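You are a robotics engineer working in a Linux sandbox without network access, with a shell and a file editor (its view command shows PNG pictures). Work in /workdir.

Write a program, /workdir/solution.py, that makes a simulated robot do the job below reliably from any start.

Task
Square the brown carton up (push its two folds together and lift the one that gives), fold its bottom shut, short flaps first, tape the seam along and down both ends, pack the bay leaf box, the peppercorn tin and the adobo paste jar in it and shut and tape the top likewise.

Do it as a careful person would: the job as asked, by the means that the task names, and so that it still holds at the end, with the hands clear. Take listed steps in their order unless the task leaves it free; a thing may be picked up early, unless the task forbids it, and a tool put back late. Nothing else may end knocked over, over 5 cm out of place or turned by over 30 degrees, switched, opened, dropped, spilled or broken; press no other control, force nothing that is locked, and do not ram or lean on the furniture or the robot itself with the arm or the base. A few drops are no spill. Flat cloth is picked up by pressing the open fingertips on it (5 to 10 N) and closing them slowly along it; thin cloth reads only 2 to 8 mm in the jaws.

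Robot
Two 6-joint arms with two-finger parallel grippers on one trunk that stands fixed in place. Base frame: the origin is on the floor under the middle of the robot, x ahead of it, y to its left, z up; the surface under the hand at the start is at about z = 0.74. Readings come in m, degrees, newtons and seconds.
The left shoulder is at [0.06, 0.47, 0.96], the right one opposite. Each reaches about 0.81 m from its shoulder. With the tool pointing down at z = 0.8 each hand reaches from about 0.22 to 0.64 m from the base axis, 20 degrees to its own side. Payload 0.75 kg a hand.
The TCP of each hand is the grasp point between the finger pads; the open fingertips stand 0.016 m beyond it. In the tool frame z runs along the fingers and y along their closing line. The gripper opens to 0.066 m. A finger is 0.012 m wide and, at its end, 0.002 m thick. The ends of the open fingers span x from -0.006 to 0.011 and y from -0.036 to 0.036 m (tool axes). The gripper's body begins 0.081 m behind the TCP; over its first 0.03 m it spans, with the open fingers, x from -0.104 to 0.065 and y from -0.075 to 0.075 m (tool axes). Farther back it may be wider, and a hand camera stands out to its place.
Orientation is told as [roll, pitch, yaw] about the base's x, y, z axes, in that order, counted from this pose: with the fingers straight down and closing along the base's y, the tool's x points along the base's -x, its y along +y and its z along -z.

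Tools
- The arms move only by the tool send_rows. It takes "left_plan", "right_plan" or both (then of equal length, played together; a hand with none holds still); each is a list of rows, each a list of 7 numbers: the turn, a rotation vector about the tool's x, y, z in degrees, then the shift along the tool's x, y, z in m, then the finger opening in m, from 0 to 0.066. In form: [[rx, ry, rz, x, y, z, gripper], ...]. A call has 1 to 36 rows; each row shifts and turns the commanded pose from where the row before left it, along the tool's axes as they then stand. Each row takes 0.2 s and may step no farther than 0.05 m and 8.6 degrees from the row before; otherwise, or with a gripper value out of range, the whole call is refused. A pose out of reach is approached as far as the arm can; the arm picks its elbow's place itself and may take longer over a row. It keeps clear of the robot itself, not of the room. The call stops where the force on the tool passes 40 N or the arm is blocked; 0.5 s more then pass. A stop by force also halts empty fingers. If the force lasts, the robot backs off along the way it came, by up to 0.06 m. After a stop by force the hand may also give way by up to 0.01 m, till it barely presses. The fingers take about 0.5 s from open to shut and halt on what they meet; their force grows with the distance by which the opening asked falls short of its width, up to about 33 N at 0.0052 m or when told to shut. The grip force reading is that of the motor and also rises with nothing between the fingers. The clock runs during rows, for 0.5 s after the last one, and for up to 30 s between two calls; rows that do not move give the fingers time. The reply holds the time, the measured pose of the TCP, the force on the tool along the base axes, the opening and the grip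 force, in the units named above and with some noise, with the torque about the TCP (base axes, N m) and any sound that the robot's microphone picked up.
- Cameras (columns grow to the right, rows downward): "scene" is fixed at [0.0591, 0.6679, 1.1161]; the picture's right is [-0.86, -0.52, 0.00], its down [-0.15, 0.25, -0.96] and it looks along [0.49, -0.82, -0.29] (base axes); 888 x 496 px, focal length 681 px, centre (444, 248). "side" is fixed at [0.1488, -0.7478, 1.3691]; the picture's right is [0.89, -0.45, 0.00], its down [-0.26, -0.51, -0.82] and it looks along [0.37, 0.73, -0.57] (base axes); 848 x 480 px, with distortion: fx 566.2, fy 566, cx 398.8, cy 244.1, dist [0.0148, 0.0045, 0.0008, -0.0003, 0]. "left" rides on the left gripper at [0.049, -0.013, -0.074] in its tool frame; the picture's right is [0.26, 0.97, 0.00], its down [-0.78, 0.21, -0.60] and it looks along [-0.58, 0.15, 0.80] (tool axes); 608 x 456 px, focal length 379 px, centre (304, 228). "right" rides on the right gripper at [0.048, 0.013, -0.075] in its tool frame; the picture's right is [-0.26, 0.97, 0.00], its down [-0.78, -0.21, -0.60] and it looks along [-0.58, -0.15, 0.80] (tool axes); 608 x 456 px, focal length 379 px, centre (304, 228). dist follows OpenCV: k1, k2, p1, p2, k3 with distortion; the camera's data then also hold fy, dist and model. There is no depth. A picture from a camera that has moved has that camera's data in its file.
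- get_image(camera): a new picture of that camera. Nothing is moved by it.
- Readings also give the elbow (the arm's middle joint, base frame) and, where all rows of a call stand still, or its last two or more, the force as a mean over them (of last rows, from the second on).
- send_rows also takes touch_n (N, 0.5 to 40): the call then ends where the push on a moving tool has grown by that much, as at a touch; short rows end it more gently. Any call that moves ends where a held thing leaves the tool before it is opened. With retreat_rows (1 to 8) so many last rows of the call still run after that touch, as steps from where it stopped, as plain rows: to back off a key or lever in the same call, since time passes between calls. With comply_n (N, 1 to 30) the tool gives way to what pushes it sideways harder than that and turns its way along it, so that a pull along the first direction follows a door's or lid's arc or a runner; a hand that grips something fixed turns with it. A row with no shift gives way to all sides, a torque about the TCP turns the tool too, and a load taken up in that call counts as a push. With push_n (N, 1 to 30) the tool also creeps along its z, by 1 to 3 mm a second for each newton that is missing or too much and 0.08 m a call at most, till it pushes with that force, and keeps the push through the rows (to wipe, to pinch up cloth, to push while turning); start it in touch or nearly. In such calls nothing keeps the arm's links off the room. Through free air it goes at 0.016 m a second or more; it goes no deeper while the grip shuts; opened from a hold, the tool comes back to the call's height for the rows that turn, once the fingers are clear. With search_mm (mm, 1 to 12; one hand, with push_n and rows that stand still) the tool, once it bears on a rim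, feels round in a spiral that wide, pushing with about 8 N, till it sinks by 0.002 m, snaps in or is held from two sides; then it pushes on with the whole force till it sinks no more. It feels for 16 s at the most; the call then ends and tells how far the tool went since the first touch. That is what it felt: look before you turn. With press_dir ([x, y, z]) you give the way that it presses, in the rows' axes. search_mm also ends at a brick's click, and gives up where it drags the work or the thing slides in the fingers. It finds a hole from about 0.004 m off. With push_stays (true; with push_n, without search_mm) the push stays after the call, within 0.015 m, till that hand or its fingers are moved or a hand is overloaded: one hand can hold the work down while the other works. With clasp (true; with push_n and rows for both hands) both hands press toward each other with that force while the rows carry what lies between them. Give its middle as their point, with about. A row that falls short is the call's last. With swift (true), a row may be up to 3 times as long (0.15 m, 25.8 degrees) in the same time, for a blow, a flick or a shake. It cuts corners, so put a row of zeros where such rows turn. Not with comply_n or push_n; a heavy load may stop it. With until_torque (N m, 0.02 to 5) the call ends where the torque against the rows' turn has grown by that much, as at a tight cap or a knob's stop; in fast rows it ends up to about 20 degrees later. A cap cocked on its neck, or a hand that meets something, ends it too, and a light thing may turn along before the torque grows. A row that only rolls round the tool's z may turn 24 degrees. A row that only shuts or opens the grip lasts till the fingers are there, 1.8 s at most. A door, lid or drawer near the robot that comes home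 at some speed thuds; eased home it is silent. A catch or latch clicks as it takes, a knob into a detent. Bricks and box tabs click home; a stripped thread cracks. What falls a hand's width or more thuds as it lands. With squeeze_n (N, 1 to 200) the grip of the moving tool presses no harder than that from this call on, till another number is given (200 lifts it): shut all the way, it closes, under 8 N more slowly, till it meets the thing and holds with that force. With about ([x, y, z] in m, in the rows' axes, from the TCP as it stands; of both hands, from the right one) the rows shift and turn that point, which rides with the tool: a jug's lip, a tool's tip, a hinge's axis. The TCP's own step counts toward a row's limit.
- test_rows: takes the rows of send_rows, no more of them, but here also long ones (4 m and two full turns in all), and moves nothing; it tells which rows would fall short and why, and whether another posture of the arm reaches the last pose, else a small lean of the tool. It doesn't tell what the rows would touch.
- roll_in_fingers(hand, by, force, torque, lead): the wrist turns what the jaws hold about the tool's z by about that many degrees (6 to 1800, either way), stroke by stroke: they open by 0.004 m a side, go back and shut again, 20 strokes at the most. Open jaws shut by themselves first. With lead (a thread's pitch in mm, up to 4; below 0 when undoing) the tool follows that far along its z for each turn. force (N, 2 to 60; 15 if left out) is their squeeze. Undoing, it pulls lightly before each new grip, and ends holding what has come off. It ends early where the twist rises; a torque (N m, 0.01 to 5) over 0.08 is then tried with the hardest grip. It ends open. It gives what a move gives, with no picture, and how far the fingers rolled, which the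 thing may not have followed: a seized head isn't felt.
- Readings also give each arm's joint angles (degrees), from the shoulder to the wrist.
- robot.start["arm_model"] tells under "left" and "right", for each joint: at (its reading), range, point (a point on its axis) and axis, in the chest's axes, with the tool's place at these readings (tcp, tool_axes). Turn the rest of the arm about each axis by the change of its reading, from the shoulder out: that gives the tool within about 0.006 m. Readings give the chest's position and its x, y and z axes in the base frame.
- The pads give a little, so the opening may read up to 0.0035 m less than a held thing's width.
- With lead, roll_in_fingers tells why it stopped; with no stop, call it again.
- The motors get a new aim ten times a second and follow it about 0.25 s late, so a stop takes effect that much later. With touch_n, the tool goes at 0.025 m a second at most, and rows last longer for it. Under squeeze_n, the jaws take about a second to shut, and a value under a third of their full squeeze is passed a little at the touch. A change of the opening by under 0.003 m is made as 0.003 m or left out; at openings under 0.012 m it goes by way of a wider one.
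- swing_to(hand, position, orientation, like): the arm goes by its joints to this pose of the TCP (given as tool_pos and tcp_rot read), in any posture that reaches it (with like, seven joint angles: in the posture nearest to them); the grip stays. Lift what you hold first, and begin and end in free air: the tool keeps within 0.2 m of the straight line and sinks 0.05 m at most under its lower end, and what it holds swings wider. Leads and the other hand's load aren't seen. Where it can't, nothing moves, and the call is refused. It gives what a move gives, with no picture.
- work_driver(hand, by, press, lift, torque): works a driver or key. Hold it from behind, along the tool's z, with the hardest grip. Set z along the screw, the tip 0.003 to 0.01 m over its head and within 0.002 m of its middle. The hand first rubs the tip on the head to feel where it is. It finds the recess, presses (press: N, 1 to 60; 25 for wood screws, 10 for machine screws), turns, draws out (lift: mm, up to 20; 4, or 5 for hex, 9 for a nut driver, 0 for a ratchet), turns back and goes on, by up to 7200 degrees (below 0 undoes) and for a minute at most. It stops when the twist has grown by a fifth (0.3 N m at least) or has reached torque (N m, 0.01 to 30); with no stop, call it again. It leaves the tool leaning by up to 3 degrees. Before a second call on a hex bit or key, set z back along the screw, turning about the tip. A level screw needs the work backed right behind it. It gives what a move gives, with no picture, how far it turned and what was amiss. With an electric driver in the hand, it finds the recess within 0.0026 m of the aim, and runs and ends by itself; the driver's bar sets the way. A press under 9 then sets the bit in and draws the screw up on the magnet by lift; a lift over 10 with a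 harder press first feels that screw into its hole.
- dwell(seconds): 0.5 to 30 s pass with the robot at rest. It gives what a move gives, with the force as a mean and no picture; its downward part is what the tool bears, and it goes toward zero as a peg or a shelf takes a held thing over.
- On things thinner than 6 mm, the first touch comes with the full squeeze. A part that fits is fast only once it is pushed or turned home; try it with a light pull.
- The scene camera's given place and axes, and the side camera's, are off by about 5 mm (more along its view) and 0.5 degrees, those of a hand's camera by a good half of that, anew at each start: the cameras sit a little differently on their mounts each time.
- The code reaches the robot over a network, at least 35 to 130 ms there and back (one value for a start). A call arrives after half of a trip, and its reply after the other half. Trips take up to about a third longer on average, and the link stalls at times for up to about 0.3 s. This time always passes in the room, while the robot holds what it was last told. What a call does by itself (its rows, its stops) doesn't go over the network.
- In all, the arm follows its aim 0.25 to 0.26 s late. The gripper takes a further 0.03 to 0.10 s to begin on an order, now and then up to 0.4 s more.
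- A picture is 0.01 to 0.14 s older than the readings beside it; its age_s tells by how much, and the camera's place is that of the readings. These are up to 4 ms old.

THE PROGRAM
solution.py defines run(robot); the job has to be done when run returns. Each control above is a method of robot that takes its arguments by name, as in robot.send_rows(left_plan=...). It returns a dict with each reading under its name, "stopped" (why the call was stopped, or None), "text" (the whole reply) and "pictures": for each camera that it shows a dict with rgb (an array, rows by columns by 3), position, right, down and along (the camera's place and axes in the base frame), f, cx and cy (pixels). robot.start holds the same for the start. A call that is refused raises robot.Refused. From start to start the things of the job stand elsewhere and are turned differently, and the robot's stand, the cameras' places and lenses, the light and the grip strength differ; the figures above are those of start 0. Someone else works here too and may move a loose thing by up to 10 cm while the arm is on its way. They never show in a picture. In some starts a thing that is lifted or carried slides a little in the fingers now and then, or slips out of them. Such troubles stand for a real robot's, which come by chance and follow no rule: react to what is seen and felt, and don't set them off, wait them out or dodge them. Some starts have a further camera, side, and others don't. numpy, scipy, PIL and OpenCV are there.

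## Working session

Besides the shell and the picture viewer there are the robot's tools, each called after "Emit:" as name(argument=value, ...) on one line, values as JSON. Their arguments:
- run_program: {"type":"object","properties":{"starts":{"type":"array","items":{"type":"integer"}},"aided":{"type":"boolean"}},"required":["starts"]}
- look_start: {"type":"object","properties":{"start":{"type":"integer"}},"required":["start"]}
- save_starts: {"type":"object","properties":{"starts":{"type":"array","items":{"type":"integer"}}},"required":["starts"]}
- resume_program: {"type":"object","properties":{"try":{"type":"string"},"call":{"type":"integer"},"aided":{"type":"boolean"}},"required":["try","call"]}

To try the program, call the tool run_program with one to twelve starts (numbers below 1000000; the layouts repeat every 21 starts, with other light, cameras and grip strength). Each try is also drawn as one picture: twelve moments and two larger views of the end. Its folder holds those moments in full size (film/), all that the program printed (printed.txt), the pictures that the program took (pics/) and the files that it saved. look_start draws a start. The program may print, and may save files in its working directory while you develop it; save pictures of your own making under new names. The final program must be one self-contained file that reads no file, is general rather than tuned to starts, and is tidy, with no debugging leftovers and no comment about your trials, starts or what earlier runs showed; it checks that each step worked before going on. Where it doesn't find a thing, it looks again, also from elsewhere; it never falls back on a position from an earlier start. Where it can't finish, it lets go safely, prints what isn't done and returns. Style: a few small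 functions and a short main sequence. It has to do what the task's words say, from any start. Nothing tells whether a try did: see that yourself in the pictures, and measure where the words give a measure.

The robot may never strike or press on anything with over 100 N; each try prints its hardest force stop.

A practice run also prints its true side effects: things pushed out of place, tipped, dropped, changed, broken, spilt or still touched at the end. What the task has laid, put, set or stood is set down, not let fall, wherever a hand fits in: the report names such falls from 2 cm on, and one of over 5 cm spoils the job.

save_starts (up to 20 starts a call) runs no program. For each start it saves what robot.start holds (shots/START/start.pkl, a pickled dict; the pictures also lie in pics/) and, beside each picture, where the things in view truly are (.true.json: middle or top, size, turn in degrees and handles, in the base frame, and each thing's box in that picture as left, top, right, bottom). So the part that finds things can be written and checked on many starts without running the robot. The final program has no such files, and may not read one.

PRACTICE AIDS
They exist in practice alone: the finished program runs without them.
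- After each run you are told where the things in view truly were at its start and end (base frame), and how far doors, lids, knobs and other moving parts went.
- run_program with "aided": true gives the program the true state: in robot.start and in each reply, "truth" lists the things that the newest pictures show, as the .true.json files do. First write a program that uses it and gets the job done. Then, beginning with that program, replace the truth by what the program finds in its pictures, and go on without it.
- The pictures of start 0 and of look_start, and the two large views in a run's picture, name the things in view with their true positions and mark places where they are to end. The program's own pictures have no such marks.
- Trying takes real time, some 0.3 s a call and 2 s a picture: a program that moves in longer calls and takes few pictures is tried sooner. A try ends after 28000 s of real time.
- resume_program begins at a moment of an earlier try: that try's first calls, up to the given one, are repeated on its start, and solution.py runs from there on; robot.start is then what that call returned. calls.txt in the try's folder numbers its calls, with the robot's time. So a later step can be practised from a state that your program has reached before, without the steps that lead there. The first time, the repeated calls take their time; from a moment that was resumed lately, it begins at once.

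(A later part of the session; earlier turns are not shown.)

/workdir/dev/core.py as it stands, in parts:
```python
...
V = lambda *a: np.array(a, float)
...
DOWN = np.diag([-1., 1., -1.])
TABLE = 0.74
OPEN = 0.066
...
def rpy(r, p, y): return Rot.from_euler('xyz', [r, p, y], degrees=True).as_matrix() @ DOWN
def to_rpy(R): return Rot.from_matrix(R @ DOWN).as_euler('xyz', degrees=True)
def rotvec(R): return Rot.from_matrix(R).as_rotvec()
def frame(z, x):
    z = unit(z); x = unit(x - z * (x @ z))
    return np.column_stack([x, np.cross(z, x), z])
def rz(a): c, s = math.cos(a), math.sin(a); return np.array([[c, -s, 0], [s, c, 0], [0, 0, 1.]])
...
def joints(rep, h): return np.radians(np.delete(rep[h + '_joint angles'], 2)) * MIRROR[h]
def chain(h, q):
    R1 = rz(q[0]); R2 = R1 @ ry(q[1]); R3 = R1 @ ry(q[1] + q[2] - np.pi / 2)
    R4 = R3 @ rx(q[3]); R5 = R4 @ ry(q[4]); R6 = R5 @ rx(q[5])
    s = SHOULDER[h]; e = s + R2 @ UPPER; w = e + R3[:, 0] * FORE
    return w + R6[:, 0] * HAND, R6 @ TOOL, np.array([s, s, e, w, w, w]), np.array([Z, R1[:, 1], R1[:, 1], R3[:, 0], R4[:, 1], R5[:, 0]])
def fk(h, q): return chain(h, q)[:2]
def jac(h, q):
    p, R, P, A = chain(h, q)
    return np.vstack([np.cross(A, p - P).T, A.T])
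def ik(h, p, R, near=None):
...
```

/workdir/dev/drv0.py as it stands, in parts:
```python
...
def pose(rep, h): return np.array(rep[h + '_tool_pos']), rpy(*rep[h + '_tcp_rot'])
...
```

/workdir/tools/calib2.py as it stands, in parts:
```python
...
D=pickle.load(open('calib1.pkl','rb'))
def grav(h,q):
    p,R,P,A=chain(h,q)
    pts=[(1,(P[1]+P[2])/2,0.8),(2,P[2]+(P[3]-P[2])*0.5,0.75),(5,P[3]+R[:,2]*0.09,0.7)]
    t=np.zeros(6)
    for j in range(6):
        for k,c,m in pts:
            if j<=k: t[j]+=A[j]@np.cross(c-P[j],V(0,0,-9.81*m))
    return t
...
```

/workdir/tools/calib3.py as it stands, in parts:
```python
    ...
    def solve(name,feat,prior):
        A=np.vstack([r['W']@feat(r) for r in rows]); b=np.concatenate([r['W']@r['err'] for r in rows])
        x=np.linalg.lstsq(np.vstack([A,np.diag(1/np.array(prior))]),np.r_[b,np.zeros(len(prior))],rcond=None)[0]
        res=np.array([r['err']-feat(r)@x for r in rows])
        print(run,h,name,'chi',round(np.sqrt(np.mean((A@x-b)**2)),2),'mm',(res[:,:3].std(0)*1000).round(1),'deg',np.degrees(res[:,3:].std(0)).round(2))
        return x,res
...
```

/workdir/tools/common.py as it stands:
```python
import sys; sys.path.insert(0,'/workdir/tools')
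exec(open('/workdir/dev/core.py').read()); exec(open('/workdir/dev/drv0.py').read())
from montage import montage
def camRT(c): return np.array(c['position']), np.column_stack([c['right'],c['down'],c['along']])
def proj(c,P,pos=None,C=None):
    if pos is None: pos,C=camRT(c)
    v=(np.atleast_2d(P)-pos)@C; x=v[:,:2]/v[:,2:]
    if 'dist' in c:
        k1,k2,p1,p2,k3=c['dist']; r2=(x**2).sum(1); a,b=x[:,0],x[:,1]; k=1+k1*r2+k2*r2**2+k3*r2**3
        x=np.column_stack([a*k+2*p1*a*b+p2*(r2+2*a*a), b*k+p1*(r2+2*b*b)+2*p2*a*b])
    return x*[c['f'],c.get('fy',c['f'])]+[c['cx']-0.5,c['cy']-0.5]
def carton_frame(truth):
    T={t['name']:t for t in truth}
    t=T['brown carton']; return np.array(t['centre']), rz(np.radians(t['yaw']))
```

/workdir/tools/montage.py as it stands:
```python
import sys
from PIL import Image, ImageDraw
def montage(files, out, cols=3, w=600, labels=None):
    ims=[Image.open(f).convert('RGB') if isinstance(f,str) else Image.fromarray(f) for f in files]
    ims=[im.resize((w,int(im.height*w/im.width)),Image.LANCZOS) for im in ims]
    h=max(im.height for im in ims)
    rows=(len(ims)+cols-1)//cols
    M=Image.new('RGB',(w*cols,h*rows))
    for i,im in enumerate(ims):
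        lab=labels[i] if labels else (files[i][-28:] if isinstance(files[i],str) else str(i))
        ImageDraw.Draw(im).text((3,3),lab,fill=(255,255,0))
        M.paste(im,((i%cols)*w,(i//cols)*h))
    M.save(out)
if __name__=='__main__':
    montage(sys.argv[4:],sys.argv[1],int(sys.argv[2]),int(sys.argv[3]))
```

```bash
cd /workdir; cat > tools/servo1.py <<'E'
exec(open('/workdir/tools/calib2.py').read().split('for run,E')[0])
def gfeat(h,q):
    p,R,P,A=chain(h,q)
    pts=[(1,P[2]),(2,P[3]),(5,P[3]+R[:,2]*0.1)]
    return np.array([[A[j]@np.cross(c-P[j],-Z*9.81) if j<=k else 0 for j in range(6)] for k,c in pts])
for run,E in D.items():
  for h in ('right','left'):
    F=[e for e in E if e['h']==h]
    Q=np.array([joints(e['rep'],h) for e in F]); tau=np.array([jac(h,q).T@np.r_[e['rep'][h+'_wrist_force'],e['rep'][h+'_moment']] for q,e in zip(Q,F)])
    G=np.array([grav(h,q) for q in Q]); S=np.vstack([np.zeros(6),np.tanh(np.diff(Q,axis=0)/0.02)])
    def dq(x): return np.array([q-ik(h,e['cmd'][0]+x[:3],e['cmd'][1],q) for q,e in zip(Q,F)])
    def res(x): return np.r_[np.degrees(dq(x)-x[3:9]*tau-x[9:15]*G).ravel()/0.1,x[:3]/0.01,x[3:15]/0.3]
    r=least_squares(res,np.zeros(15),loss='soft_l1'); x=r.x
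    print(run,h,'d0',(x[:3]*1000).round(1),'deg/Nm',np.degrees(x[3:9]).round(2),'grav',np.degrees(x[9:15]).round(2),'res',(r.fun[:-15].reshape(-1,6).std(0)*0.1).round(2))
    d=np.degrees(dq(x))[1:]; out=[]
    for j in range(6):
        A=np.column_stack([S[1:,j],G[1:,j],S[1:,j]*np.abs(G[1:,j])]); c=np.linalg.lstsq(A,d[:,j],rcond=1e-6)[0]; out.append((*c,(d[:,j]-A@c).std()))
    print(np.array(out).T.round(2)); print('  |tau|',np.abs(tau).mean(0).round(2),'G',G.mean(0).round(2))
E
python3 tools/servo1.py
```

```text
004_start6 right d0 [1.8 0.1 5.3] deg/Nm [-0.    0.48  0.2  -0.24 -0.22  1.61] grav [ 0.    0.12  0.11  0.69 -0.28  0.  ] res [0.24 0.53 0.35 0.43 0.35 0.42]
[[-0.09 -0.4  -0.98 -0.37 -0.25 -0.25]
 [ 0.    0.15  0.07  0.01  0.03  0.  ]
 [ 0.   -0.07  0.18  0.14 -0.19  0.  ]
 [ 0.22  0.15  0.25  0.32  0.25  0.34]]
  |tau| [0.38 0.87 1.73 0.33 1.03 0.04] G [ 0.    3.8   2.88 -0.08 -0.06 -0.  ]Traceback (most recent call last):
  File "/workdir/tools/servo1.py", line 13, in <module>
    r=least_squares(res,np.zeros(15),loss='soft_l1'); x=r.x
    return func(*args, **kwargs)
    result = trf(vector_fun.fun, vector_fun.jac, x0, f0, J0, lb, ub, ftol, xtol,
                 gtol, max_nfev, x_scale, loss_function, tr_solver,
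                 tr_options.copy(), verbose, callback=callback_wrapped)
    return trf_no_bounds(
        fun, jac, x0, f0, J0, ftol, xtol, gtol, max_nfev, x_scale,
        loss_function, tr_solver, tr_options, verbose, callback=callback)
    f_new = fun(x_new)
    self._update_fun()
    ~~~~~~~~~~~~~~~~^^
    self.f = self.fun_wrapped(xp_copy(self.x))
             ~~~~~~~~~~~~~~~~^^^^^^^^^^^^^^^^^
    return np.atleast_1d(self.fun(x))
                         ~~~~~~~~^^^
    return self.f(x, *self.args, **self.kwargs)
           ~~~~~~^^^^^^^^^^^^^^^^^^^^^^^^^^^^^^
  File "/workdir/tools/servo1.py", line 12, in res
    def res(x): return np.r_[np.degrees(dq(x)-x[3:9]*tau-x[9:15]*G).ravel()/0.1,x[:3]/0.01,x[3:15]/0.3]
                                        ~~^^^
  File "/workdir/tools/servo1.py", line 11, in dq
    def dq(x): return np.array([q-ik(h,e['cmd'][0]+x[:3],e['cmd'][1],q) for q,e in zip(Q,F)])
                                ~^~~~~~~~~~~~~~~~~~~~~~~~~~~~~~~~~~~~~~
TypeError: unsupported operand type(s) for -: 'float' and 'NoneType'
```

```bash
cd /workdir; cat > tools/servo1.py <<'E'
exec(open('/workdir/tools/calib2.py').read().split('for run,E')[0])
for run,E in D.items():
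  L=pickle.load(open(f'runs/{run}/log.pkl','rb'))
  for h in ('right','left'):
    p0=np.array(L[0]['rep'][h+'_tool_pos'])
    F=[e for e in E if e['h']==h]
    Q=np.array([joints(e['rep'],h) for e in F]); tau=np.array([jac(h,q).T@np.r_[e['rep'][h+'_wrist_force'],e['rep'][h+'_moment']] for q,e in zip(Q,F)])
    G=np.array([grav(h,q) for q in Q]); S=np.vstack([np.zeros(6),np.tanh(np.diff(Q,axis=0)/0.02)])
    Ji=[np.linalg.inv(jac(h,q)) for q in Q]
    def dq(x):
        Ro=Rot.from_rotvec(x[3:6]).as_matrix(); out=[]
        for J,e in zip(Ji,F):
            p,R=pose(e['rep'],h); out.append(J@np.r_[p-(p0+x[:3]+Ro@(e['cmd'][0]-p0)),rotvec(R@(Ro@e['cmd'][1]).T)])
        return np.array(out)
    def res(x): return np.r_[np.degrees(dq(x)-x[6:12]*tau-x[12:18]*G).ravel()/0.1,x[:6]/0.02,x[6:18]/0.3]
    r=least_squares(res,np.zeros(18),loss='soft_l1'); x=r.x
    print(run,h,'d0',(x[:3]*1000).round(1),np.degrees(x[3:6]).round(2),L[0]['rep'][h+'_tcp_rot'],'deg/Nm',np.degrees(x[6:12]).round(2),'grav',np.degrees(x[12:18]).round(2),'res',(r.fun[:-18].reshape(-1,6).std(0)*0.1).round(2))
    d=np.degrees(dq(x))[1:]; out=[]
    for j in range(6):
        A=np.column_stack([S[1:,j],G[1:,j],S[1:,j]*np.abs(G[1:,j])]); c=np.linalg.lstsq(A,d[:,j],rcond=1e-6)[0]; out.append((*c,(d[:,j]-A@c).std()))
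    print(np.array(out).T.round(2)); print('  |tau|',np.abs(tau).mean(0).round(2),'G',G.mean(0).round(2))
E
python3 tools/servo1.py
```

```text
004_start6 right d0 [1.5 1.1 7.1] [ 0.16 -0.21  0.14] [-0.7, 0.4, 0.3] deg/Nm [ 0.05  0.47  0.21 -0.18 -0.21  0.89] grav [-0.    0.12  0.18  1.1   0.13  0.  ] res [0.22 0.54 0.34 0.47 0.36 0.43]
[[-0.1  -0.37 -0.95 -0.35 -0.27 -0.27]
 [ 0.    0.16  0.14  0.44  0.31  0.  ]
 [ 0.   -0.07  0.17 -0.01 -0.14  0.  ]
 [ 0.2   0.15  0.23  0.36  0.23  0.35]]
  |tau| [0.38 0.87 1.73 0.33 1.03 0.04] G [ 0.    3.8   2.88 -0.08 -0.06 -0.  ]
004_start6 left d0 [ 1.2 -0.2  5.5] [ 0.22  0.08 -0.11] [0.5, 0.7, -0.2] deg/Nm [-0.    0.51  0.15 -0.05 -0.02  0.44] grav [0.   0.11 0.11 0.65 0.57 0.  ] res [0.18 0.62 0.3  0.38 0.29 0.33]
[[-0.11 -0.08 -0.01 -0.33 -0.38 -0.11]
 [ 0.    0.13  0.13  0.02  0.3   0.  ]
 [ 0.   -0.11 -0.11 -0.03  0.83  0.  ]
 [ 0.14  0.19  0.23  0.18  0.18  0.3 ]]
  |tau| [0.83 0.93 2.01 0.3  1.39 0.06] G [ 0.    5.55  3.18 -0.01  0.04 -0.  ]
004_start18 right d0 [ 0.7 -0.3  5.1] [-0.08  0.3   0.14] [-0.8, 0.6, 0.3] deg/Nm [-0.06  0.38  0.18  0.31 -0.15  3.28] grav [0.   0.04 0.04 0.85 0.89 0.  ] res [0.25 0.63 0.29 0.29 0.36 0.43]
[[-0.06 -0.12 -0.6  -0.21 -0.39 -0.21]
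 [ 0.    0.12  0.07 -0.    0.53  0.  ]
 [ 0.   -0.13  0.06 -0.21  0.54  0.  ]
 [ 0.25  0.26  0.31  0.21  0.25  0.38]]
  |tau| [0.75 0.75 2.43 0.33 1.45 0.04] G [ 0.    4.04  2.99  0.12 -0.03 -0.  ]
004_start18 left d0 [ 0.5 -1.4  5.8] [ 0.02  0.16 -0.07] [0.7, 0.6, -0.1] deg/Nm [ 0.01  0.23  0.24 -0.41 -0.02  3.39] grav [0.   0.06 0.05 0.53 0.88 0.  ] res [0.3  0.64 0.57 0.41 0.4  0.49]
[[-0.1  -0.47  0.22 -0.27 -0.33 -0.23]
 [ 0.    0.15  0.09  0.41  0.5   0.  ]
 [ 0.   -0.05 -0.25 -0.23  0.37  0.  ]
 [ 0.25  0.27  0.53  0.31  0.32  0.41]]
  |tau| [0.68 1.17 2.2  0.33 1.35 0.04] G [ 0.    5.76  3.31 -0.04  0.16 -0.  ]
004_start10 right d0 [ 1.1 -0.   9. ] [ 0.19 -0.27  0.16] [-0.9, 0.5, 0.2] deg/Nm [-0.03  0.24  0.19 -0.13 -0.05 -3.82] grav [-0.    0.12  0.22  1.61  1.01  0.  ] res [0.25 0.63 0.29 0.36 0.29 0.45]
[[-0.08 -0.02 -1.82 -0.34 -0.26 -0.39]
 [ 0.    0.15  0.26  0.85  0.08  0.  ]
 [ 0.   -0.12  0.4   0.02 -0.35  0.  ]
 [ 0.24  0.19  0.23  0.24  0.16  0.17]]
  |tau| [0.65 0.8  2.64 0.35 1.52 0.03] G [ 0.    4.2   3.08 -0.01  0.02  0.  ]
004_start10 left d0 [ 2.5 -0.4  3.5] [ 0.28  0.09 -0.06] [0.3, 0.8, -0.1] deg/Nm [-0.01  0.63  0.18 -0.22 -0.07  2.5 ] grav [0.   0.05 0.13 0.66 0.39 0.  ] res [0.17 0.62 0.31 0.41 0.27 0.36]
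[[-0.03 -0.35 -1.19 -0.42 -0.26 -0.29]
 [ 0.    0.09  0.1  -0.    0.21  0.  ]
 [ 0.   -0.08  0.23  0.3   0.2   0.  ]
 [ 0.15  0.24  0.29  0.28  0.16  0.27]]
  |tau| [0.9  0.9  2.11 0.31 1.36 0.06] G [ 0.    5.04  3.2  -0.01  0.07  0.  ]
```

```bash
cd /workdir; cat > dev/drv.py <<'E'
CAM = {'left': (V(0.0485, -0.013, -0.074), np.column_stack([V(0.2565, 0.9665, 0), V(-0.775, 0.206, -0.5975), V(-0.5775, 0.153, 0.802)])),
       'right': (V(0.0485, 0.013, -0.074), np.column_stack([V(-0.2565, 0.9665, 0), V(-0.775, -0.206, -0.5975), V(-0.5775, -0.153, 0.802)]))}
def pose(rep, h): return np.array(rep[h + '_tool_pos']), rpy(*rep[h + '_tcp_rot'])
def weight_torque(h, q):
    p, R, P, A = chain(h, q)
    t = np.zeros(6)
    for k, c, m in ((1, (P[1] + P[2]) / 2, 0.8), (2, (P[2] + P[3]) / 2, 0.75), (5, P[3] + R[:, 2] * 0.09, 0.7)):
        t[:k + 1] += (A * np.cross(c - P, -9.81 * m * Z)).sum(1)[:k + 1]
    return t
def lag(h, q, way):
    g = weight_torque(h, q)
    return np.radians(V(0, 0.13, 0.1, 0.4, 0.35, 0) * g - way * (V(0.1, 0.25, 0.45, 0.33, 0.3, 0.25) + V(0, 0.085, 0, 0, 0, 0) * abs(g)))
class Fail(Exception): pass
class Arm:
    def __init__(s, h, rep):
        s.h = h; s.off = np.zeros(6); s.way = np.zeros(6); s.trim = np.zeros(6); s.grip = OPEN
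        s.read(rep); s.aim = (pose(rep, h)[0] + V(0.001, 0, 0.0055), DOWN); s.q = s.qread.copy()
    def read(s, rep):
        h = s.h; q = joints(rep, h); p, R = pose(rep, h); p1, R1 = fk(h, q)
        J = jac(h, q) * V(1, 1, 1, .1, .1, .1)[:, None]
        s.qread = q + np.linalg.solve(J.T @ J + 1e-3 * np.eye(6), J.T @ np.r_[p - p1, 0.1 * rotvec(R @ R1.T)])
        s.force = np.array(rep[h + '_wrist_force']); s.opening = rep[h + '_opening']
    @property
    def at(s): return fk(s.h, s.qread + s.off)
    @property
    def goal(s): return fk(s.h, s.q + s.off)
    def row(s, p, R, g):
        q = ik(s.h, p, R, s.q + s.off)
        if q is None: raise Fail(f'{s.h} out of reach {p} {to_rpy(R)}')
        q = q - s.off
        s.way = np.clip(s.way + (q - s.q) / np.radians(0.4), -1, 1); s.q = q; s.grip = g
        p, R = fk(s.h, q - lag(s.h, q, s.way))
        p, R = p + s.trim[:3], Rot.from_rotvec(s.trim[3:]).as_matrix() @ R
        p0, R0 = s.aim
        t, d = np.degrees(rotvec(R0.T @ R)), R0.T @ (p - p0)
        t, d = t * min(1, 8.5 / (np.linalg.norm(t) + 1e-9)), d * min(1, 0.049 / (np.linalg.norm(d) + 1e-9))
        s.aim = (p0 + R0 @ d, R0 @ Rot.from_rotvec(np.radians(t)).as_matrix())
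        return [float(x) for x in (*t, *d, g)]
    def resync(s):
        s.q = s.qread.copy(); s.aim = fk(s.h, s.q - lag(s.h, s.q, s.way)); s.trim[:] = 0
    def path(s, *keys, step=0.03, deg=6.5, start=None):
        """keys: (p, R, g[, n]) with None for unchanged"""
        p0, R0, g0 = start or (*s.goal, s.grip); out = []
        for k in keys:
            p1, R1, g = (b if a is None else a for a, b in zip(k[:3], (p0, R0, g0)))
            rv = rotvec(R0.T @ R1)
            n = k[3] if len(k) > 3 else int(max(1, np.ceil(np.linalg.norm(p1 - p0) / step), np.ceil(np.degrees(np.linalg.norm(rv)) / deg)))
            out += [(p0 + (p1 - p0) * i / n, R0 @ Rot.from_rotvec(rv * i / n).as_matrix(), g) for i in range(1, n + 1)]
            p0, R0, g0 = p1, R1, g
        return out
    def jpath(s, p, R, g=None, near=None):
        q0 = s.q + s.off; q1 = ik(s.h, p, R, q0 if near is None else near)
        if q1 is None: raise Fail(f'{s.h} out of reach {p} {to_rpy(R)}')
        for n in range(1, 200):
            P = [fk(s.h, q0 + (q1 - q0) * i / n) for i in range(n + 1)]
            if all(np.linalg.norm(a[0] - b[0]) < 0.04 and np.degrees(np.linalg.norm(rotvec(a[1].T @ b[1]))) < 7.5 for a, b in zip(P, P[1:])): break
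        return [(a, B, s.grip if g is None else g) for a, B in P[1:]]
class Bot:
    def __init__(s, robot):
        s.robot = robot; s.rep = robot.start; s.log = []; s.ncall = 0
        s.L, s.R = Arm('left', s.rep), Arm('right', s.rep); s.arms = {'left': s.L, 'right': s.R}
        s.truth = {}; s.note('start', s.rep); s.states = {}
    def note(s, kind, rep, **kw):
        for t in rep.get('truth', []): s.truth[t['name'].replace('brown carton ', '')] = t
        s.log.append(dict(kind=kind, call=s.ncall, rep=rep, arms={h: {k: np.copy(v) if isinstance(v, np.ndarray) else v for k, v in a.__dict__.items()} for h, a in s.arms.items()}, **kw))
    def save(s): pickle.dump(s.log, open('log.pkl', 'wb'))
    def restore(s, run, call):
        L = [e for e in pickle.load(open(f'/workdir/runs/{run}/log.pkl', 'rb')) if e['call'] <= call]
        for h, a in s.arms.items(): a.__dict__.update(L[-1]['arms'][h])
        for e in L:
            for t in e['rep'].get('truth', []): s.truth[t['name'].replace('brown carton ', '')] = t
        s.rep = [e['rep'] for e in L if 'left_tool_pos' in e['rep']][-1]
    def send(s, left=None, right=None, **kw):
        paths = {h: p for h, p in (('left', left), ('right', right)) if p}
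        n = max(len(p) for p in paths.values())
        for i in range(0, n, 36):
            plans = {h + '_plan': [s.arms[h].row(*p[min(k, len(p) - 1)]) for k in range(i, min(n, i + 36))] for h, p in paths.items()}
            s.rep = s.robot.send_rows(**plans, **kw); s.ncall += 1
            for a in s.arms.values(): a.read(s.rep)
            if s.rep['stopped']:
                print('STOPPED', s.ncall, s.rep['stopped'])
                for h in paths: s.arms[h].resync()
            s.note('move', s.rep, moved=list(paths), kw=kw)
            for line in s.rep['text'].split('\n'):
                if not line.startswith(('t:', 'left_', 'right_', 'chest', 'left joints', 'right joints', 'truth')): print('  call', s.ncall, line[:200])
            if s.rep['stopped']: break
        return s.rep['stopped']
    def settle(s, *arms, tol=0.0015, tries=3):
        for _ in range(tries):
            todo = {}
            for a in arms:
                (p, R), (p1, R1) = a.goal, a.at
                e = np.r_[p - p1, rotvec(R @ R1.T)]
                if np.linalg.norm(e[:3]) > tol:
                    a.trim += e * V(1, 1, 1, .5, .5, .5); todo[a.h] = [(p, R, a.grip)]
            if not todo: return
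            s.send(**todo)
    def pic(s, cam):
        r = s.robot.get_image(camera=cam); s.ncall += 1; s.note('pic', r, cam=cam, last=s.rep); return r['pictures'][cam]
    def show(s, tag=''):
        g = lambda n: s.truth.get(n, {}).get('now')
        c = s.truth.get('brown carton', {})
        print(f"[{s.ncall}] {tag} t={s.rep['t']}", *[f"{a.h[0]}:err{((a.at[0] - a.goal[0]) * 1000).round().astype(int)} F{a.force.round().astype(int)} o{a.opening * 1000:.0f}" for a in s.arms.values()],
              'wall', g('left wall'), 'bot', [g(n + ' bottom flap') for n in ('left', 'right', 'front', 'back')], 'top', [g(n + ' top flap') for n in ('left', 'right', 'front', 'back')], c.get('centre'), c.get('yaw'), c.get('tilt'))
KNOWN6 = {'right': np.radians([0.1, -0.1, 0, -1.5, 1.5, -2.1]), 'left': np.radians([-0.2, 0.3, -0.1, 2.1, 1.4, -4.3])}
E
cat > dev/e3.py <<'E'
def run(robot):
    b = Bot(robot); L, R = b.L, b.R
    for h, a in b.arms.items(): a.off = KNOWN6[h]
    try: main(b, L, R)
    finally: b.save()
def main(b, L, R):
    # look at the left gripper
    pl = V(0.36, 0.06, 0.93)
    b.send(left=L.jpath(pl, DOWN), right=R.jpath(V(0.36, -0.17, 1.0), frame(V(0, 1, 0.5), Z))); b.settle(L); b.pic('right')
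    b.send(left=L.path((None, rpy(0, 0, -90), None))); b.pic('right'); b.pic('left')
    b.send(left=L.path((None, None, 0.033, 3))); b.pic('left')
    b.send(left=L.path((None, None, 0.0, 3)), right=R.path((None, None, 0.0, 3))); b.pic('right'); b.pic('left')
    t = b.truth['brown carton']; c = V(*t['centre'][:2], TABLE); B = rz(np.radians(t['yaw'])); u, v = B[:, 0], B[:, 1]
    W = lambda a, bb, z: c + B @ V(a, bb, z)
    s35, c35 = np.sin(np.radians(35)), np.cos(np.radians(35))
    RL = frame(u * s35 - Z * c35, -v); RR = frame(-u * s35 - Z * c35, -v)
    tipL = V(0, 0, 0.016); tipR = V(0, -0.033, 0.016)
    if (RR @ tipR)[2] > (RR @ (tipR * [1, -1, 1]))[2]: tipR[1] *= -1
    b.send(left=L.jpath(W(-0.125, 0, 0.06) - RL @ tipL, RL, 0), right=R.jpath(W(0.278, 0, 0.08) - RR @ tipR, RR, OPEN)); b.show('above')
    b.send(left=L.path((W(-0.125, 0, 0.012) - RL @ tipL, RL, 0), step=0.02), right=R.path((W(0.278, 0, 0.012) - RR @ tipR, RR, None), step=0.02)); b.show('low'); b.settle(L, R); b.show('settled')
    b.pic('left'); b.pic('right')
    b.send(left=L.path((W(-0.125, 0, -0.002) - RL @ tipL, RL, 0, 3)), right=R.path((W(0.278, 0, -0.002) - RR @ tipR, RR, None, 3))); b.show('down')
    b.send(left=L.path((W(-0.112, 0, -0.002) - RL @ tipL, RL, 0, 3)), right=R.path((W(0.255, 0, -0.002) - RR @ tipR, RR, None, 3))); b.pic('side'); b.show('in')
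    for th in (5, 10, 20, 30, 45, 60, 75, 90, 105):
        a = np.radians(th)
        b.send(right=R.path((W(0.11 + 0.15 * np.cos(a) - 0.010, 0, 0.15 * np.sin(a) - 0.008) - RR @ tipR, RR, None), step=0.01)); b.pic('side'); b.show(f'th {th}')
    b.send(right=R.path((R.goal[0] + u * 0.1 + Z * 0.03, None, None), step=0.015)); b.pic('side'); b.pic('scene'); b.show('released')
    robot = b.robot
    b.send(right=R.path((None, None, None, 15))); b.pic('side'); b.show('later')
E
cat dev/core.py dev/drv.py dev/e3.py > solution.py
```

```text
(no output)
```

Emit:
run_program(starts=[6], aided=true)

```text
start 6: the program ran to its end; ended at 42 s after 46 calls; force stops 0; side effects: none; picture: runs/005_start6/film.png
truly, at the start (base frame, m): brown carton middle [0.397, -0.098, 0.742], turned -81.0 degrees; bay leaf box middle [0.381, 0.252, 0.762], turned 76.0 degrees; brown carton inside top [0.353, -0.105, 0.818], turned -81.0 degrees; peppercorn tin middle [0.457, 0.227, 0.764], turned 72.0 degrees; adobo paste jar middle [0.533, 0.201, 0.764], turned 72.0 degrees; pink tray middle [0.457, 0.227, 0.747], turned 72.0 degrees; brown carton left bottom flap middle [0.308, -0.077, 0.748], turned to 0.0 degrees (shut 90.0, open 0.0); brown carton front bottom flap middle [0.31, -0.112, 0.742], turned to 0.0 degrees (shut 90.0, open 0.0); brown carton left wall middle [0.392, -0.063, 0.748], turned to 2.0 degrees (shut 90.0, open 0.0); brown carton back bottom flap middle [0.334, -0.26, 0.751], turned to 0.0 degrees (shut 90.0, open 0.0); brown carton back wall middle [0.422, -0.245, 0.751], turned to 178.0 degrees (shut 90.0, open 0.0); brown carton left top flap middle [0.476, -0.049, 0.748], turned to 0.0 degrees (shut 90.0, open 0.0); brown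 carton front top flap middle [0.485, -0.083, 0.742], turned to 0.0 degrees (shut 90.0, open 0.0); brown carton back top flap middle [0.509, -0.231, 0.751], turned to 0.0 degrees (shut 90.0, open 0.0); leaflet middle [0.68, -0.208, 0.873], turned -92.0 degrees; red tape gun middle [0.425, -0.502, 0.769], turned 1.0 degrees
truly, at the end (base frame, m): brown carton middle [0.406, -0.107, 0.742], turned -79.0 degrees; bay leaf box middle [0.381, 0.252, 0.762], turned 76.0 degrees; brown carton inside top [0.363, -0.116, 0.818], turned -79.0 degrees; peppercorn tin middle [0.457, 0.227, 0.764], turned 72.0 degrees; adobo paste jar middle [0.533, 0.201, 0.764], turned 72.0 degrees; brown carton left wall middle [0.399, -0.073, 0.748], turned to 2.0 degrees (shut 90.0, open 0.0); brown carton left top flap middle [0.483, -0.056, 0.748], turned to 0.2 degrees (shut 90.0, open 0.0); brown carton left bottom flap middle [0.316, -0.089, 0.749], turned to -0.4 degrees (shut 90.0, open 0.0); brown carton front top flap middle [0.493, -0.089, 0.742], turned to 0.0 degrees (shut 90.0, open 0.0); brown carton front bottom flap middle [0.319, -0.124, 0.742], turned to 0.6 degrees (shut 90.0, open 0.0); brown carton back wall middle [0.436, -0.254, 0.751], turned to 178.0 degrees (shut 90.0, open 0.0); pink tray middle [0.457, 0.227, 0.747], turned 72.0 degrees; brown carton back top flap middle [0.523, -0.236, 0.752], turned to -1.0 degrees (shut 90.0, open 0.0); brown carton back bottom flap middle [0.349, -0.271, 0.751], turned to -0.9 degrees (shut 90.0, open 0.0); leaflet middle [0.681, -0.208, 0.873], turned -91.0 degrees; red tape gun middle [0.426, -0.501, 0.769], turned 0.0 degrees
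truly, parts that move: brown carton left bottom flap turns from 90 (shut) to 0 (open) degrees: 0 at the start, -0.4 to 0 on the way, -0.4 at the end; brown carton front bottom flap turns from 90 (shut) to 0 (open) degrees: 0 at the start, 0 to 0.6 on the way, 0.6 at the end; brown carton left wall turns from 90 (shut) to 0 (open) degrees: 2 at the start, 2 to 2 on the way, 2 at the end; brown carton back bottom flap turns from 90 (shut) to 0 (open) degrees: 0 at the start, -0.9 to 0 on the way, -0.9 at the end; brown carton back wall turns from 90 (shut) to 0 (open) degrees: 178 at the start, 178 to 178 on the way, 178 at the end; brown carton left top flap turns from 90 (shut) to 0 (open) degrees: 0 at the start, 0 to 0.2 on the way, 0.2 at the end; brown carton front top flap turns from 90 (shut) to 0 (open) degrees: 0 at the start, 0 to 0 on the way, 0 at the end; brown carton back top flap turns from 90 (shut) to 0 (open) degrees: 0 at the start, -1 to 0 on the way, -1 at the end
 None, 0.0, 0.0] top [0.0, -0.0, 0.0, 0.0] [0.397, -0.098, 0.742] -81.0 0
[23] in t=24.4 l:err[ 4 -1  3] F[-7 11  8] o0 r:err[ 6 -7  4] F[ 5 -3  4] o66 wall 2.0 bot [0.0, None, 0.0, 0.0] top [0.0, -0.0, 0.0, 0.0] [0.398, -0.101, 0.742] -81.0 0
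[25] th 5 t=25.3 l:err[ 4 -1  3] F[-7  9  6] o0 r:err[  8 -10   2] F[ 7 -4 -8] o66 wall 2.0 bot [0.0, None, 0.0, 0.0] top [0.0, -0.0, 0.0, 0.0] [0.398, -0.101, 0.744] -81.0 1
[27] th 10 t=26.3 l:err[ 4 -1  3] F[-5  9  6] o0 r:err[ 2 -6  2] F[ 2 -1 -8] o66 wall 2.0 bot [0.0, None, 0.0, 0.0] top [0.0, -0.0, 0.0, 0.0] [0.397, -0.102, 0.75] -81.0 4
[29] th 20 t=27.6 l:err[ 4 -2  3] F[-5  8  6] o0 r:err[ 2 -5  2] F[ 6 -2 -6] o66 wall 2.0 bot [0.0, None, 0.0, 0.0] top [0.0, -0.0, 0.0, 0.0] [0.397, -0.101, 0.759] -81.0 9
[31] th 30 t=28.8 l:err[ 4 -2  3] F[-6  8  6] o0 r:err[ 4 -4  2] F[ 1 -2 -7] o66 wall 2.0 bot [0.0, -0.0, 0.0, 0.0] top [0.0, -0.0, 0.0, 0.0] [0.397, -0.099, 0.768] -81.0 14
[33] th 45 t=30.2 l:err[ 4 -2  3] F[-5  8  7] o0 r:err[ 5 -5  3] F[ 2  0 -6] o66 wall 2.0 bot [0.0, -0.0, 0.0, 0.0] top [0.0, -0.0, 0.0, 0.0] [0.397, -0.095, 0.781] -81.0 21
[35] th 60 t=31.7 l:err[ 4 -2  3] F[-4  7  6] o0 r:err[ 4 -2  3] F[ 1  0 -6] o66 wall 2.0 bot [0.0, -0.0, 0.0, 0.0] top [0.0, -0.0, 0.0, 0.0] [0.396, -0.09, 0.793] -81.0 28
[37] th 75 t=33.1 l:err[ 5 -2  3] F[-4  6  7] o0 r:err[10 -9  6] F[ 2 -4 -2] o66 wall 2.0 bot [0.0, -0.0, 0.0, 0.0] top [0.0, -0.0, 0.0, 0.0] [0.396, -0.085, 0.802] -80.0 34
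[39] th 90 t=34.6 l:err[ 5 -2  3] F[-4  7  8] o0 r:err[ 35 -39  10] F[ -3 -20  11] o66 wall 2.0 bot [0.0, -0.0, 0.0, 0.0] top [0.0, -0.0, 0.0, 0.0] [0.401, -0.083, 0.805] -78.0 35
STOPPED 40 stopped in row 4 (right hand): the arm was blocked (hand on something outside); the commanded pose is now the measured one
  call 40 stops so far: 1
  call 40 stopped in row 4 (right hand): the arm was blocked (hand on something outside); the commanded pose is now the measured one
[41] th 105 t=36.0 l:err[ 5 -2  3] F[0 1 2] o0 r:err[0 0 0] F[7 2 0] o66 wall 2.0 bot [0.0, -0.0, 0.0, 0.0] top [0.0, -0.0, 0.0, 0.0] [0.405, -0.082, 0.806] -75.0 35
  call 42 stops so far: 1
[44] released t=38.0 l:err[ 5 -2  3] F[2 0 2] o0 r:err[-4 -1  3] F[ 1  0 -6] o66 wall 2.0 bot [-0.4, -0.0, 0.6, -0.9] top [0.2, 1.1, 0.0, -1.0] [0.406, -0.107, 0.742] -79.0 0
  call 45 stops so far: 1
[46] later t=41.8 l:err[ 5 -2  3] F[ 2 -2  0] o0 r:err[-4 -1  4] F[ 2  1 -5] o66 wall 2.0 bot [-0.4, -0.0, 0.6, -0.9] top [0.2, 1.1, 0.0, -1.0] [0.406, -0.107, 0.742] -79.0 0
```

```bash
cd /workdir; head -8 runs/005_start6/printed.txt | cut -c1-150; ls runs/005_start6/pics/*.png | xargs -n1 basename | tr '\n' ' '; python3 tools/montage.py view/a.png 3 608 $(ls runs/005_start6/pics/*_{right,left}.png | grep -v 000_ | sort); python3 tools/montage.py view/b.png 3 600 $(ls runs/005_start6/pics/*_side.png | sed -n '2p;4p;6p;8p;10p;11p')
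```

```text
[14] above t=18.3 l:err[-1  7 -2] F[ 5 -4  0] o0 r:err[0 1 0] F[ 1  0 -6] o66 wall 2.0 bot [0.0, None, 0.0, 0.0] top [0.0, None, 0.0, 0.0] [0.397, -0.
[15] low t=19.7 l:err[-1  8  4] F[-5  5  4] o0 r:err[-3  2 -1] F[0 1 4] o66 wall 2.0 bot [0.0, None, 0.0, 0.0] top [0.0, None, 0.0, 0.0] [0.397, -0.09
[18] settled t=22.0 l:err[ 1 -1  0] F[-2  3  4] o0 r:err[ 0  0 -1] F[-4  0  0] o66 wall 2.0 bot [0.0, None, 0.0, 0.0] top [0.0, None, 0.0, 0.0] [0.397
[21] down t=23.3 l:err[ 1 -2  3] F[-6  7  7] o0 r:err[3 3 6] F[-4  1  7] o66 wall 2.0 bot [0.0, None, 0.0, 0.0] top [0.0, -0.0, 0.0, 0.0] [0.397, -0.0
[23] in t=24.4 l:err[ 4 -1  3] F[-7 11  8] o0 r:err[ 6 -7  4] F[ 5 -3  4] o66 wall 2.0 bot [0.0, None, 0.0, 0.0] top [0.0, -0.0, 0.0, 0.0] [0.398, -0.
[25] th 5 t=25.3 l:err[ 4 -1  3] F[-7  9  6] o0 r:err[  8 -10   2] F[ 7 -4 -8] o66 wall 2.0 bot [0.0, None, 0.0, 0.0] top [0.0, -0.0, 0.0, 0.0] [0.398
[27] th 10 t=26.3 l:err[ 4 -1  3] F[-5  9  6] o0 r:err[ 2 -6  2] F[ 2 -1 -8] o66 wall 2.0 bot [0.0, None, 0.0, 0.0] top [0.0, -0.0, 0.0, 0.0] [0.397, 
[29] th 20 t=27.6 l:err[ 4 -2  3] F[-5  8  6] o0 r:err[ 2 -5  2] F[ 6 -2 -6] o66 wall 2.0 bot [0.0, None, 0.0, 0.0] top [0.0, -0.0, 0.0, 0.0] [0.397, 
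000_left.png 000_right.png 000_scene.png 000_side.png 006_right.png 009_right.png 010_left.png 012_left.png 014_right.png 015_left.png 022_left.png 023_right.png 027_side.png 029_side.png 031_side.png 033_side.png 035_side.png 038_side.png 040_side.png 042_side.png 044_side.png 047_side.png 049_side.png 050_scene.png 052_side.png 
```

View /workdir/view/a.png

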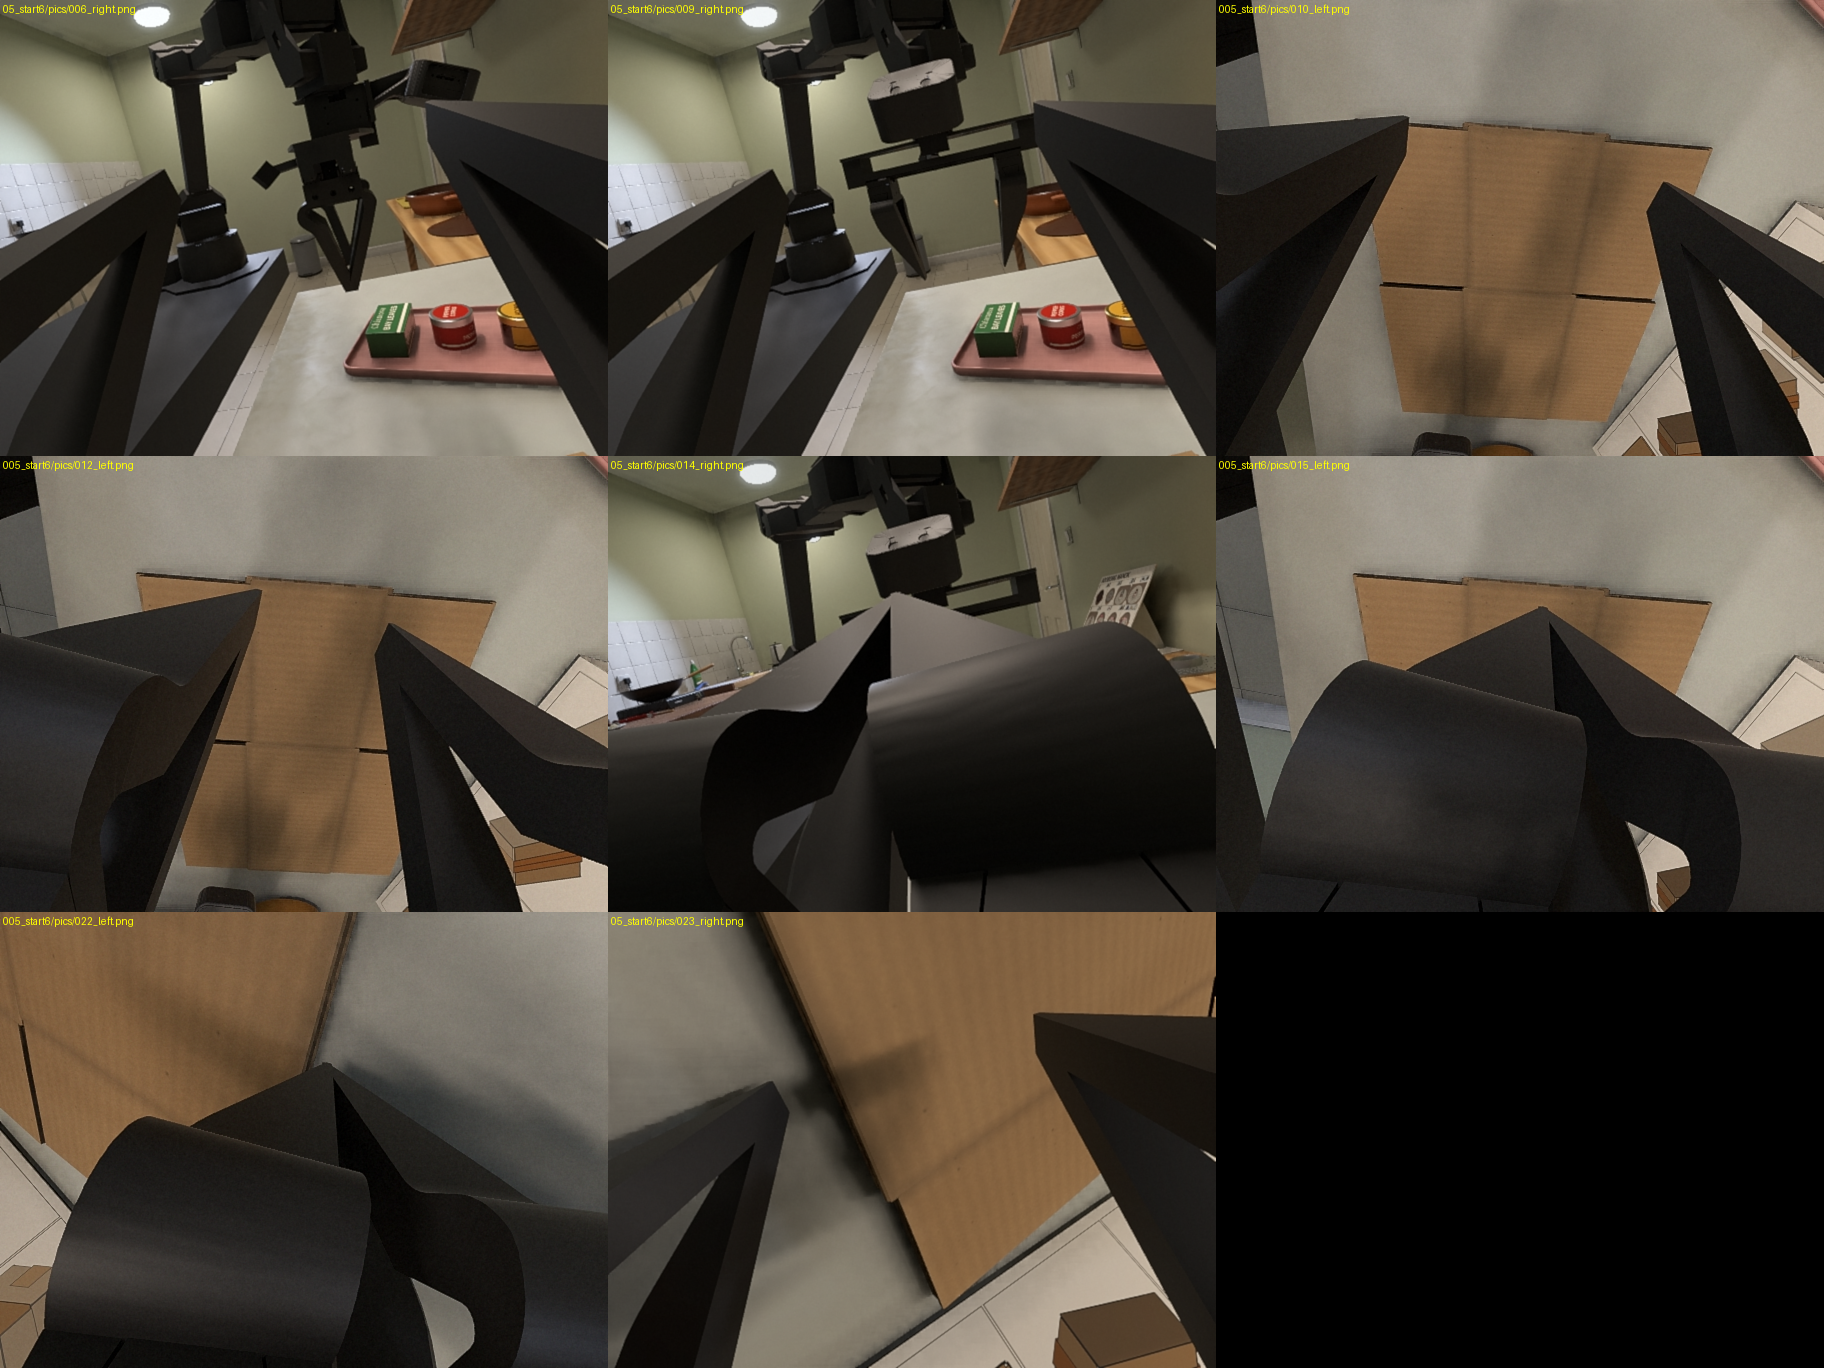

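View /workdir/view/b.png

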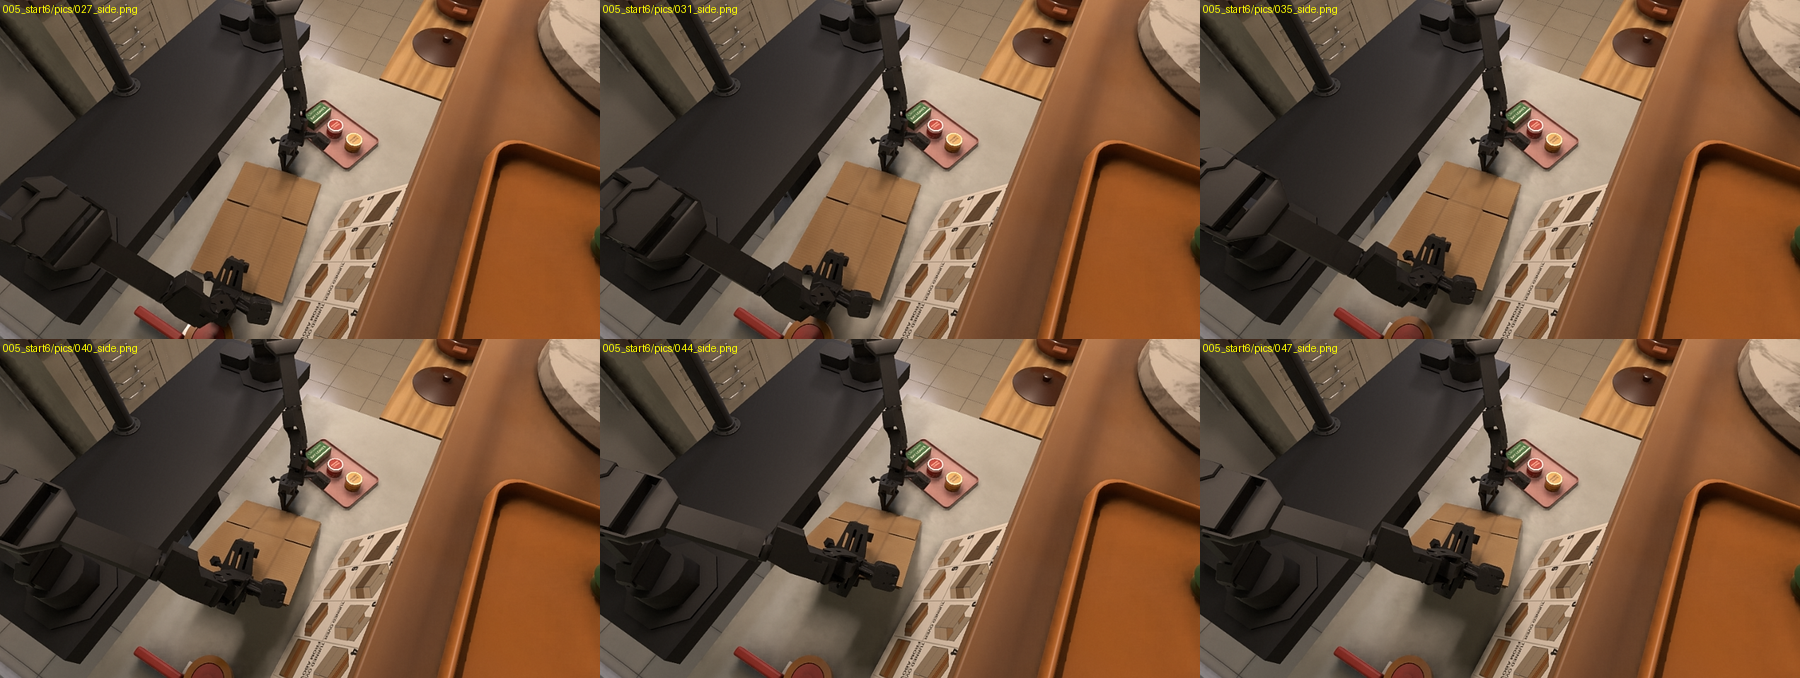

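```bash
cd /workdir; cat > dev/e3.py <<'E'
def run(robot):
    b = Bot(robot); L, R = b.L, b.R
    b.restore('005_start6', 13)
    try: main(b, L, R)
    finally: b.save()
def main(b, L, R):
    t = b.truth['brown carton']; c = V(*t['centre'][:2], TABLE); B = rz(np.radians(t['yaw'])); u, v = B[:, 0], B[:, 1]
    W = lambda a, bb, z: c + B @ V(a, bb, z)
    s35, c35 = np.sin(np.radians(30)), np.cos(np.radians(30))
    RL = frame(u * s35 - Z * c35, -v); RR = frame(-u * s35 - Z * c35, -v)
    tipL = tipR = V(0, 0, 0.016)
    b.send(left=L.jpath(W(-0.125, 0, 0.06) - RL @ tipL, RL, 0), right=R.jpath(W(0.278, 0, 0.08) - RR @ tipR, RR, 0)); b.show('above')
    b.send(left=L.path((W(-0.125, 0, 0.012) - RL @ tipL, RL, 0), step=0.02), right=R.path((W(0.278, 0, 0.012) - RR @ tipR, RR, None), step=0.02)); b.settle(L, R); b.show('settled')
    b.send(left=L.path((W(-0.125, 0, -0.001) - RL @ tipL, RL, 0, 3)), right=R.path((W(0.278, 0, -0.001) - RR @ tipR, RR, None, 3))); b.show('down')
    b.pic('side')
    for d in (0, 0.005, 0.01, 0.015, 0.02, 0.025, 0.03, 0.035, 0.04):
        if b.send(left=L.path((W(-0.112 + d * 0.5, 0, -0.001) - RL @ tipL, RL, 0, 3)), right=R.path((W(0.262 - d, 0, -0.001) - RR @ tipR, RR, None, 3))): break
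        b.show(f'in {d}'); print(B.T @ (L.at[0] + L.at[1] @ tipL - c), B.T @ (R.at[0] + R.at[1] @ tipR - c))
    b.pic('side'); b.pic('scene'); b.pic('left'); b.pic('right'); b.show()
E
cat dev/core.py dev/drv.py dev/e3.py > solution.py
```

```text
(no output)
```

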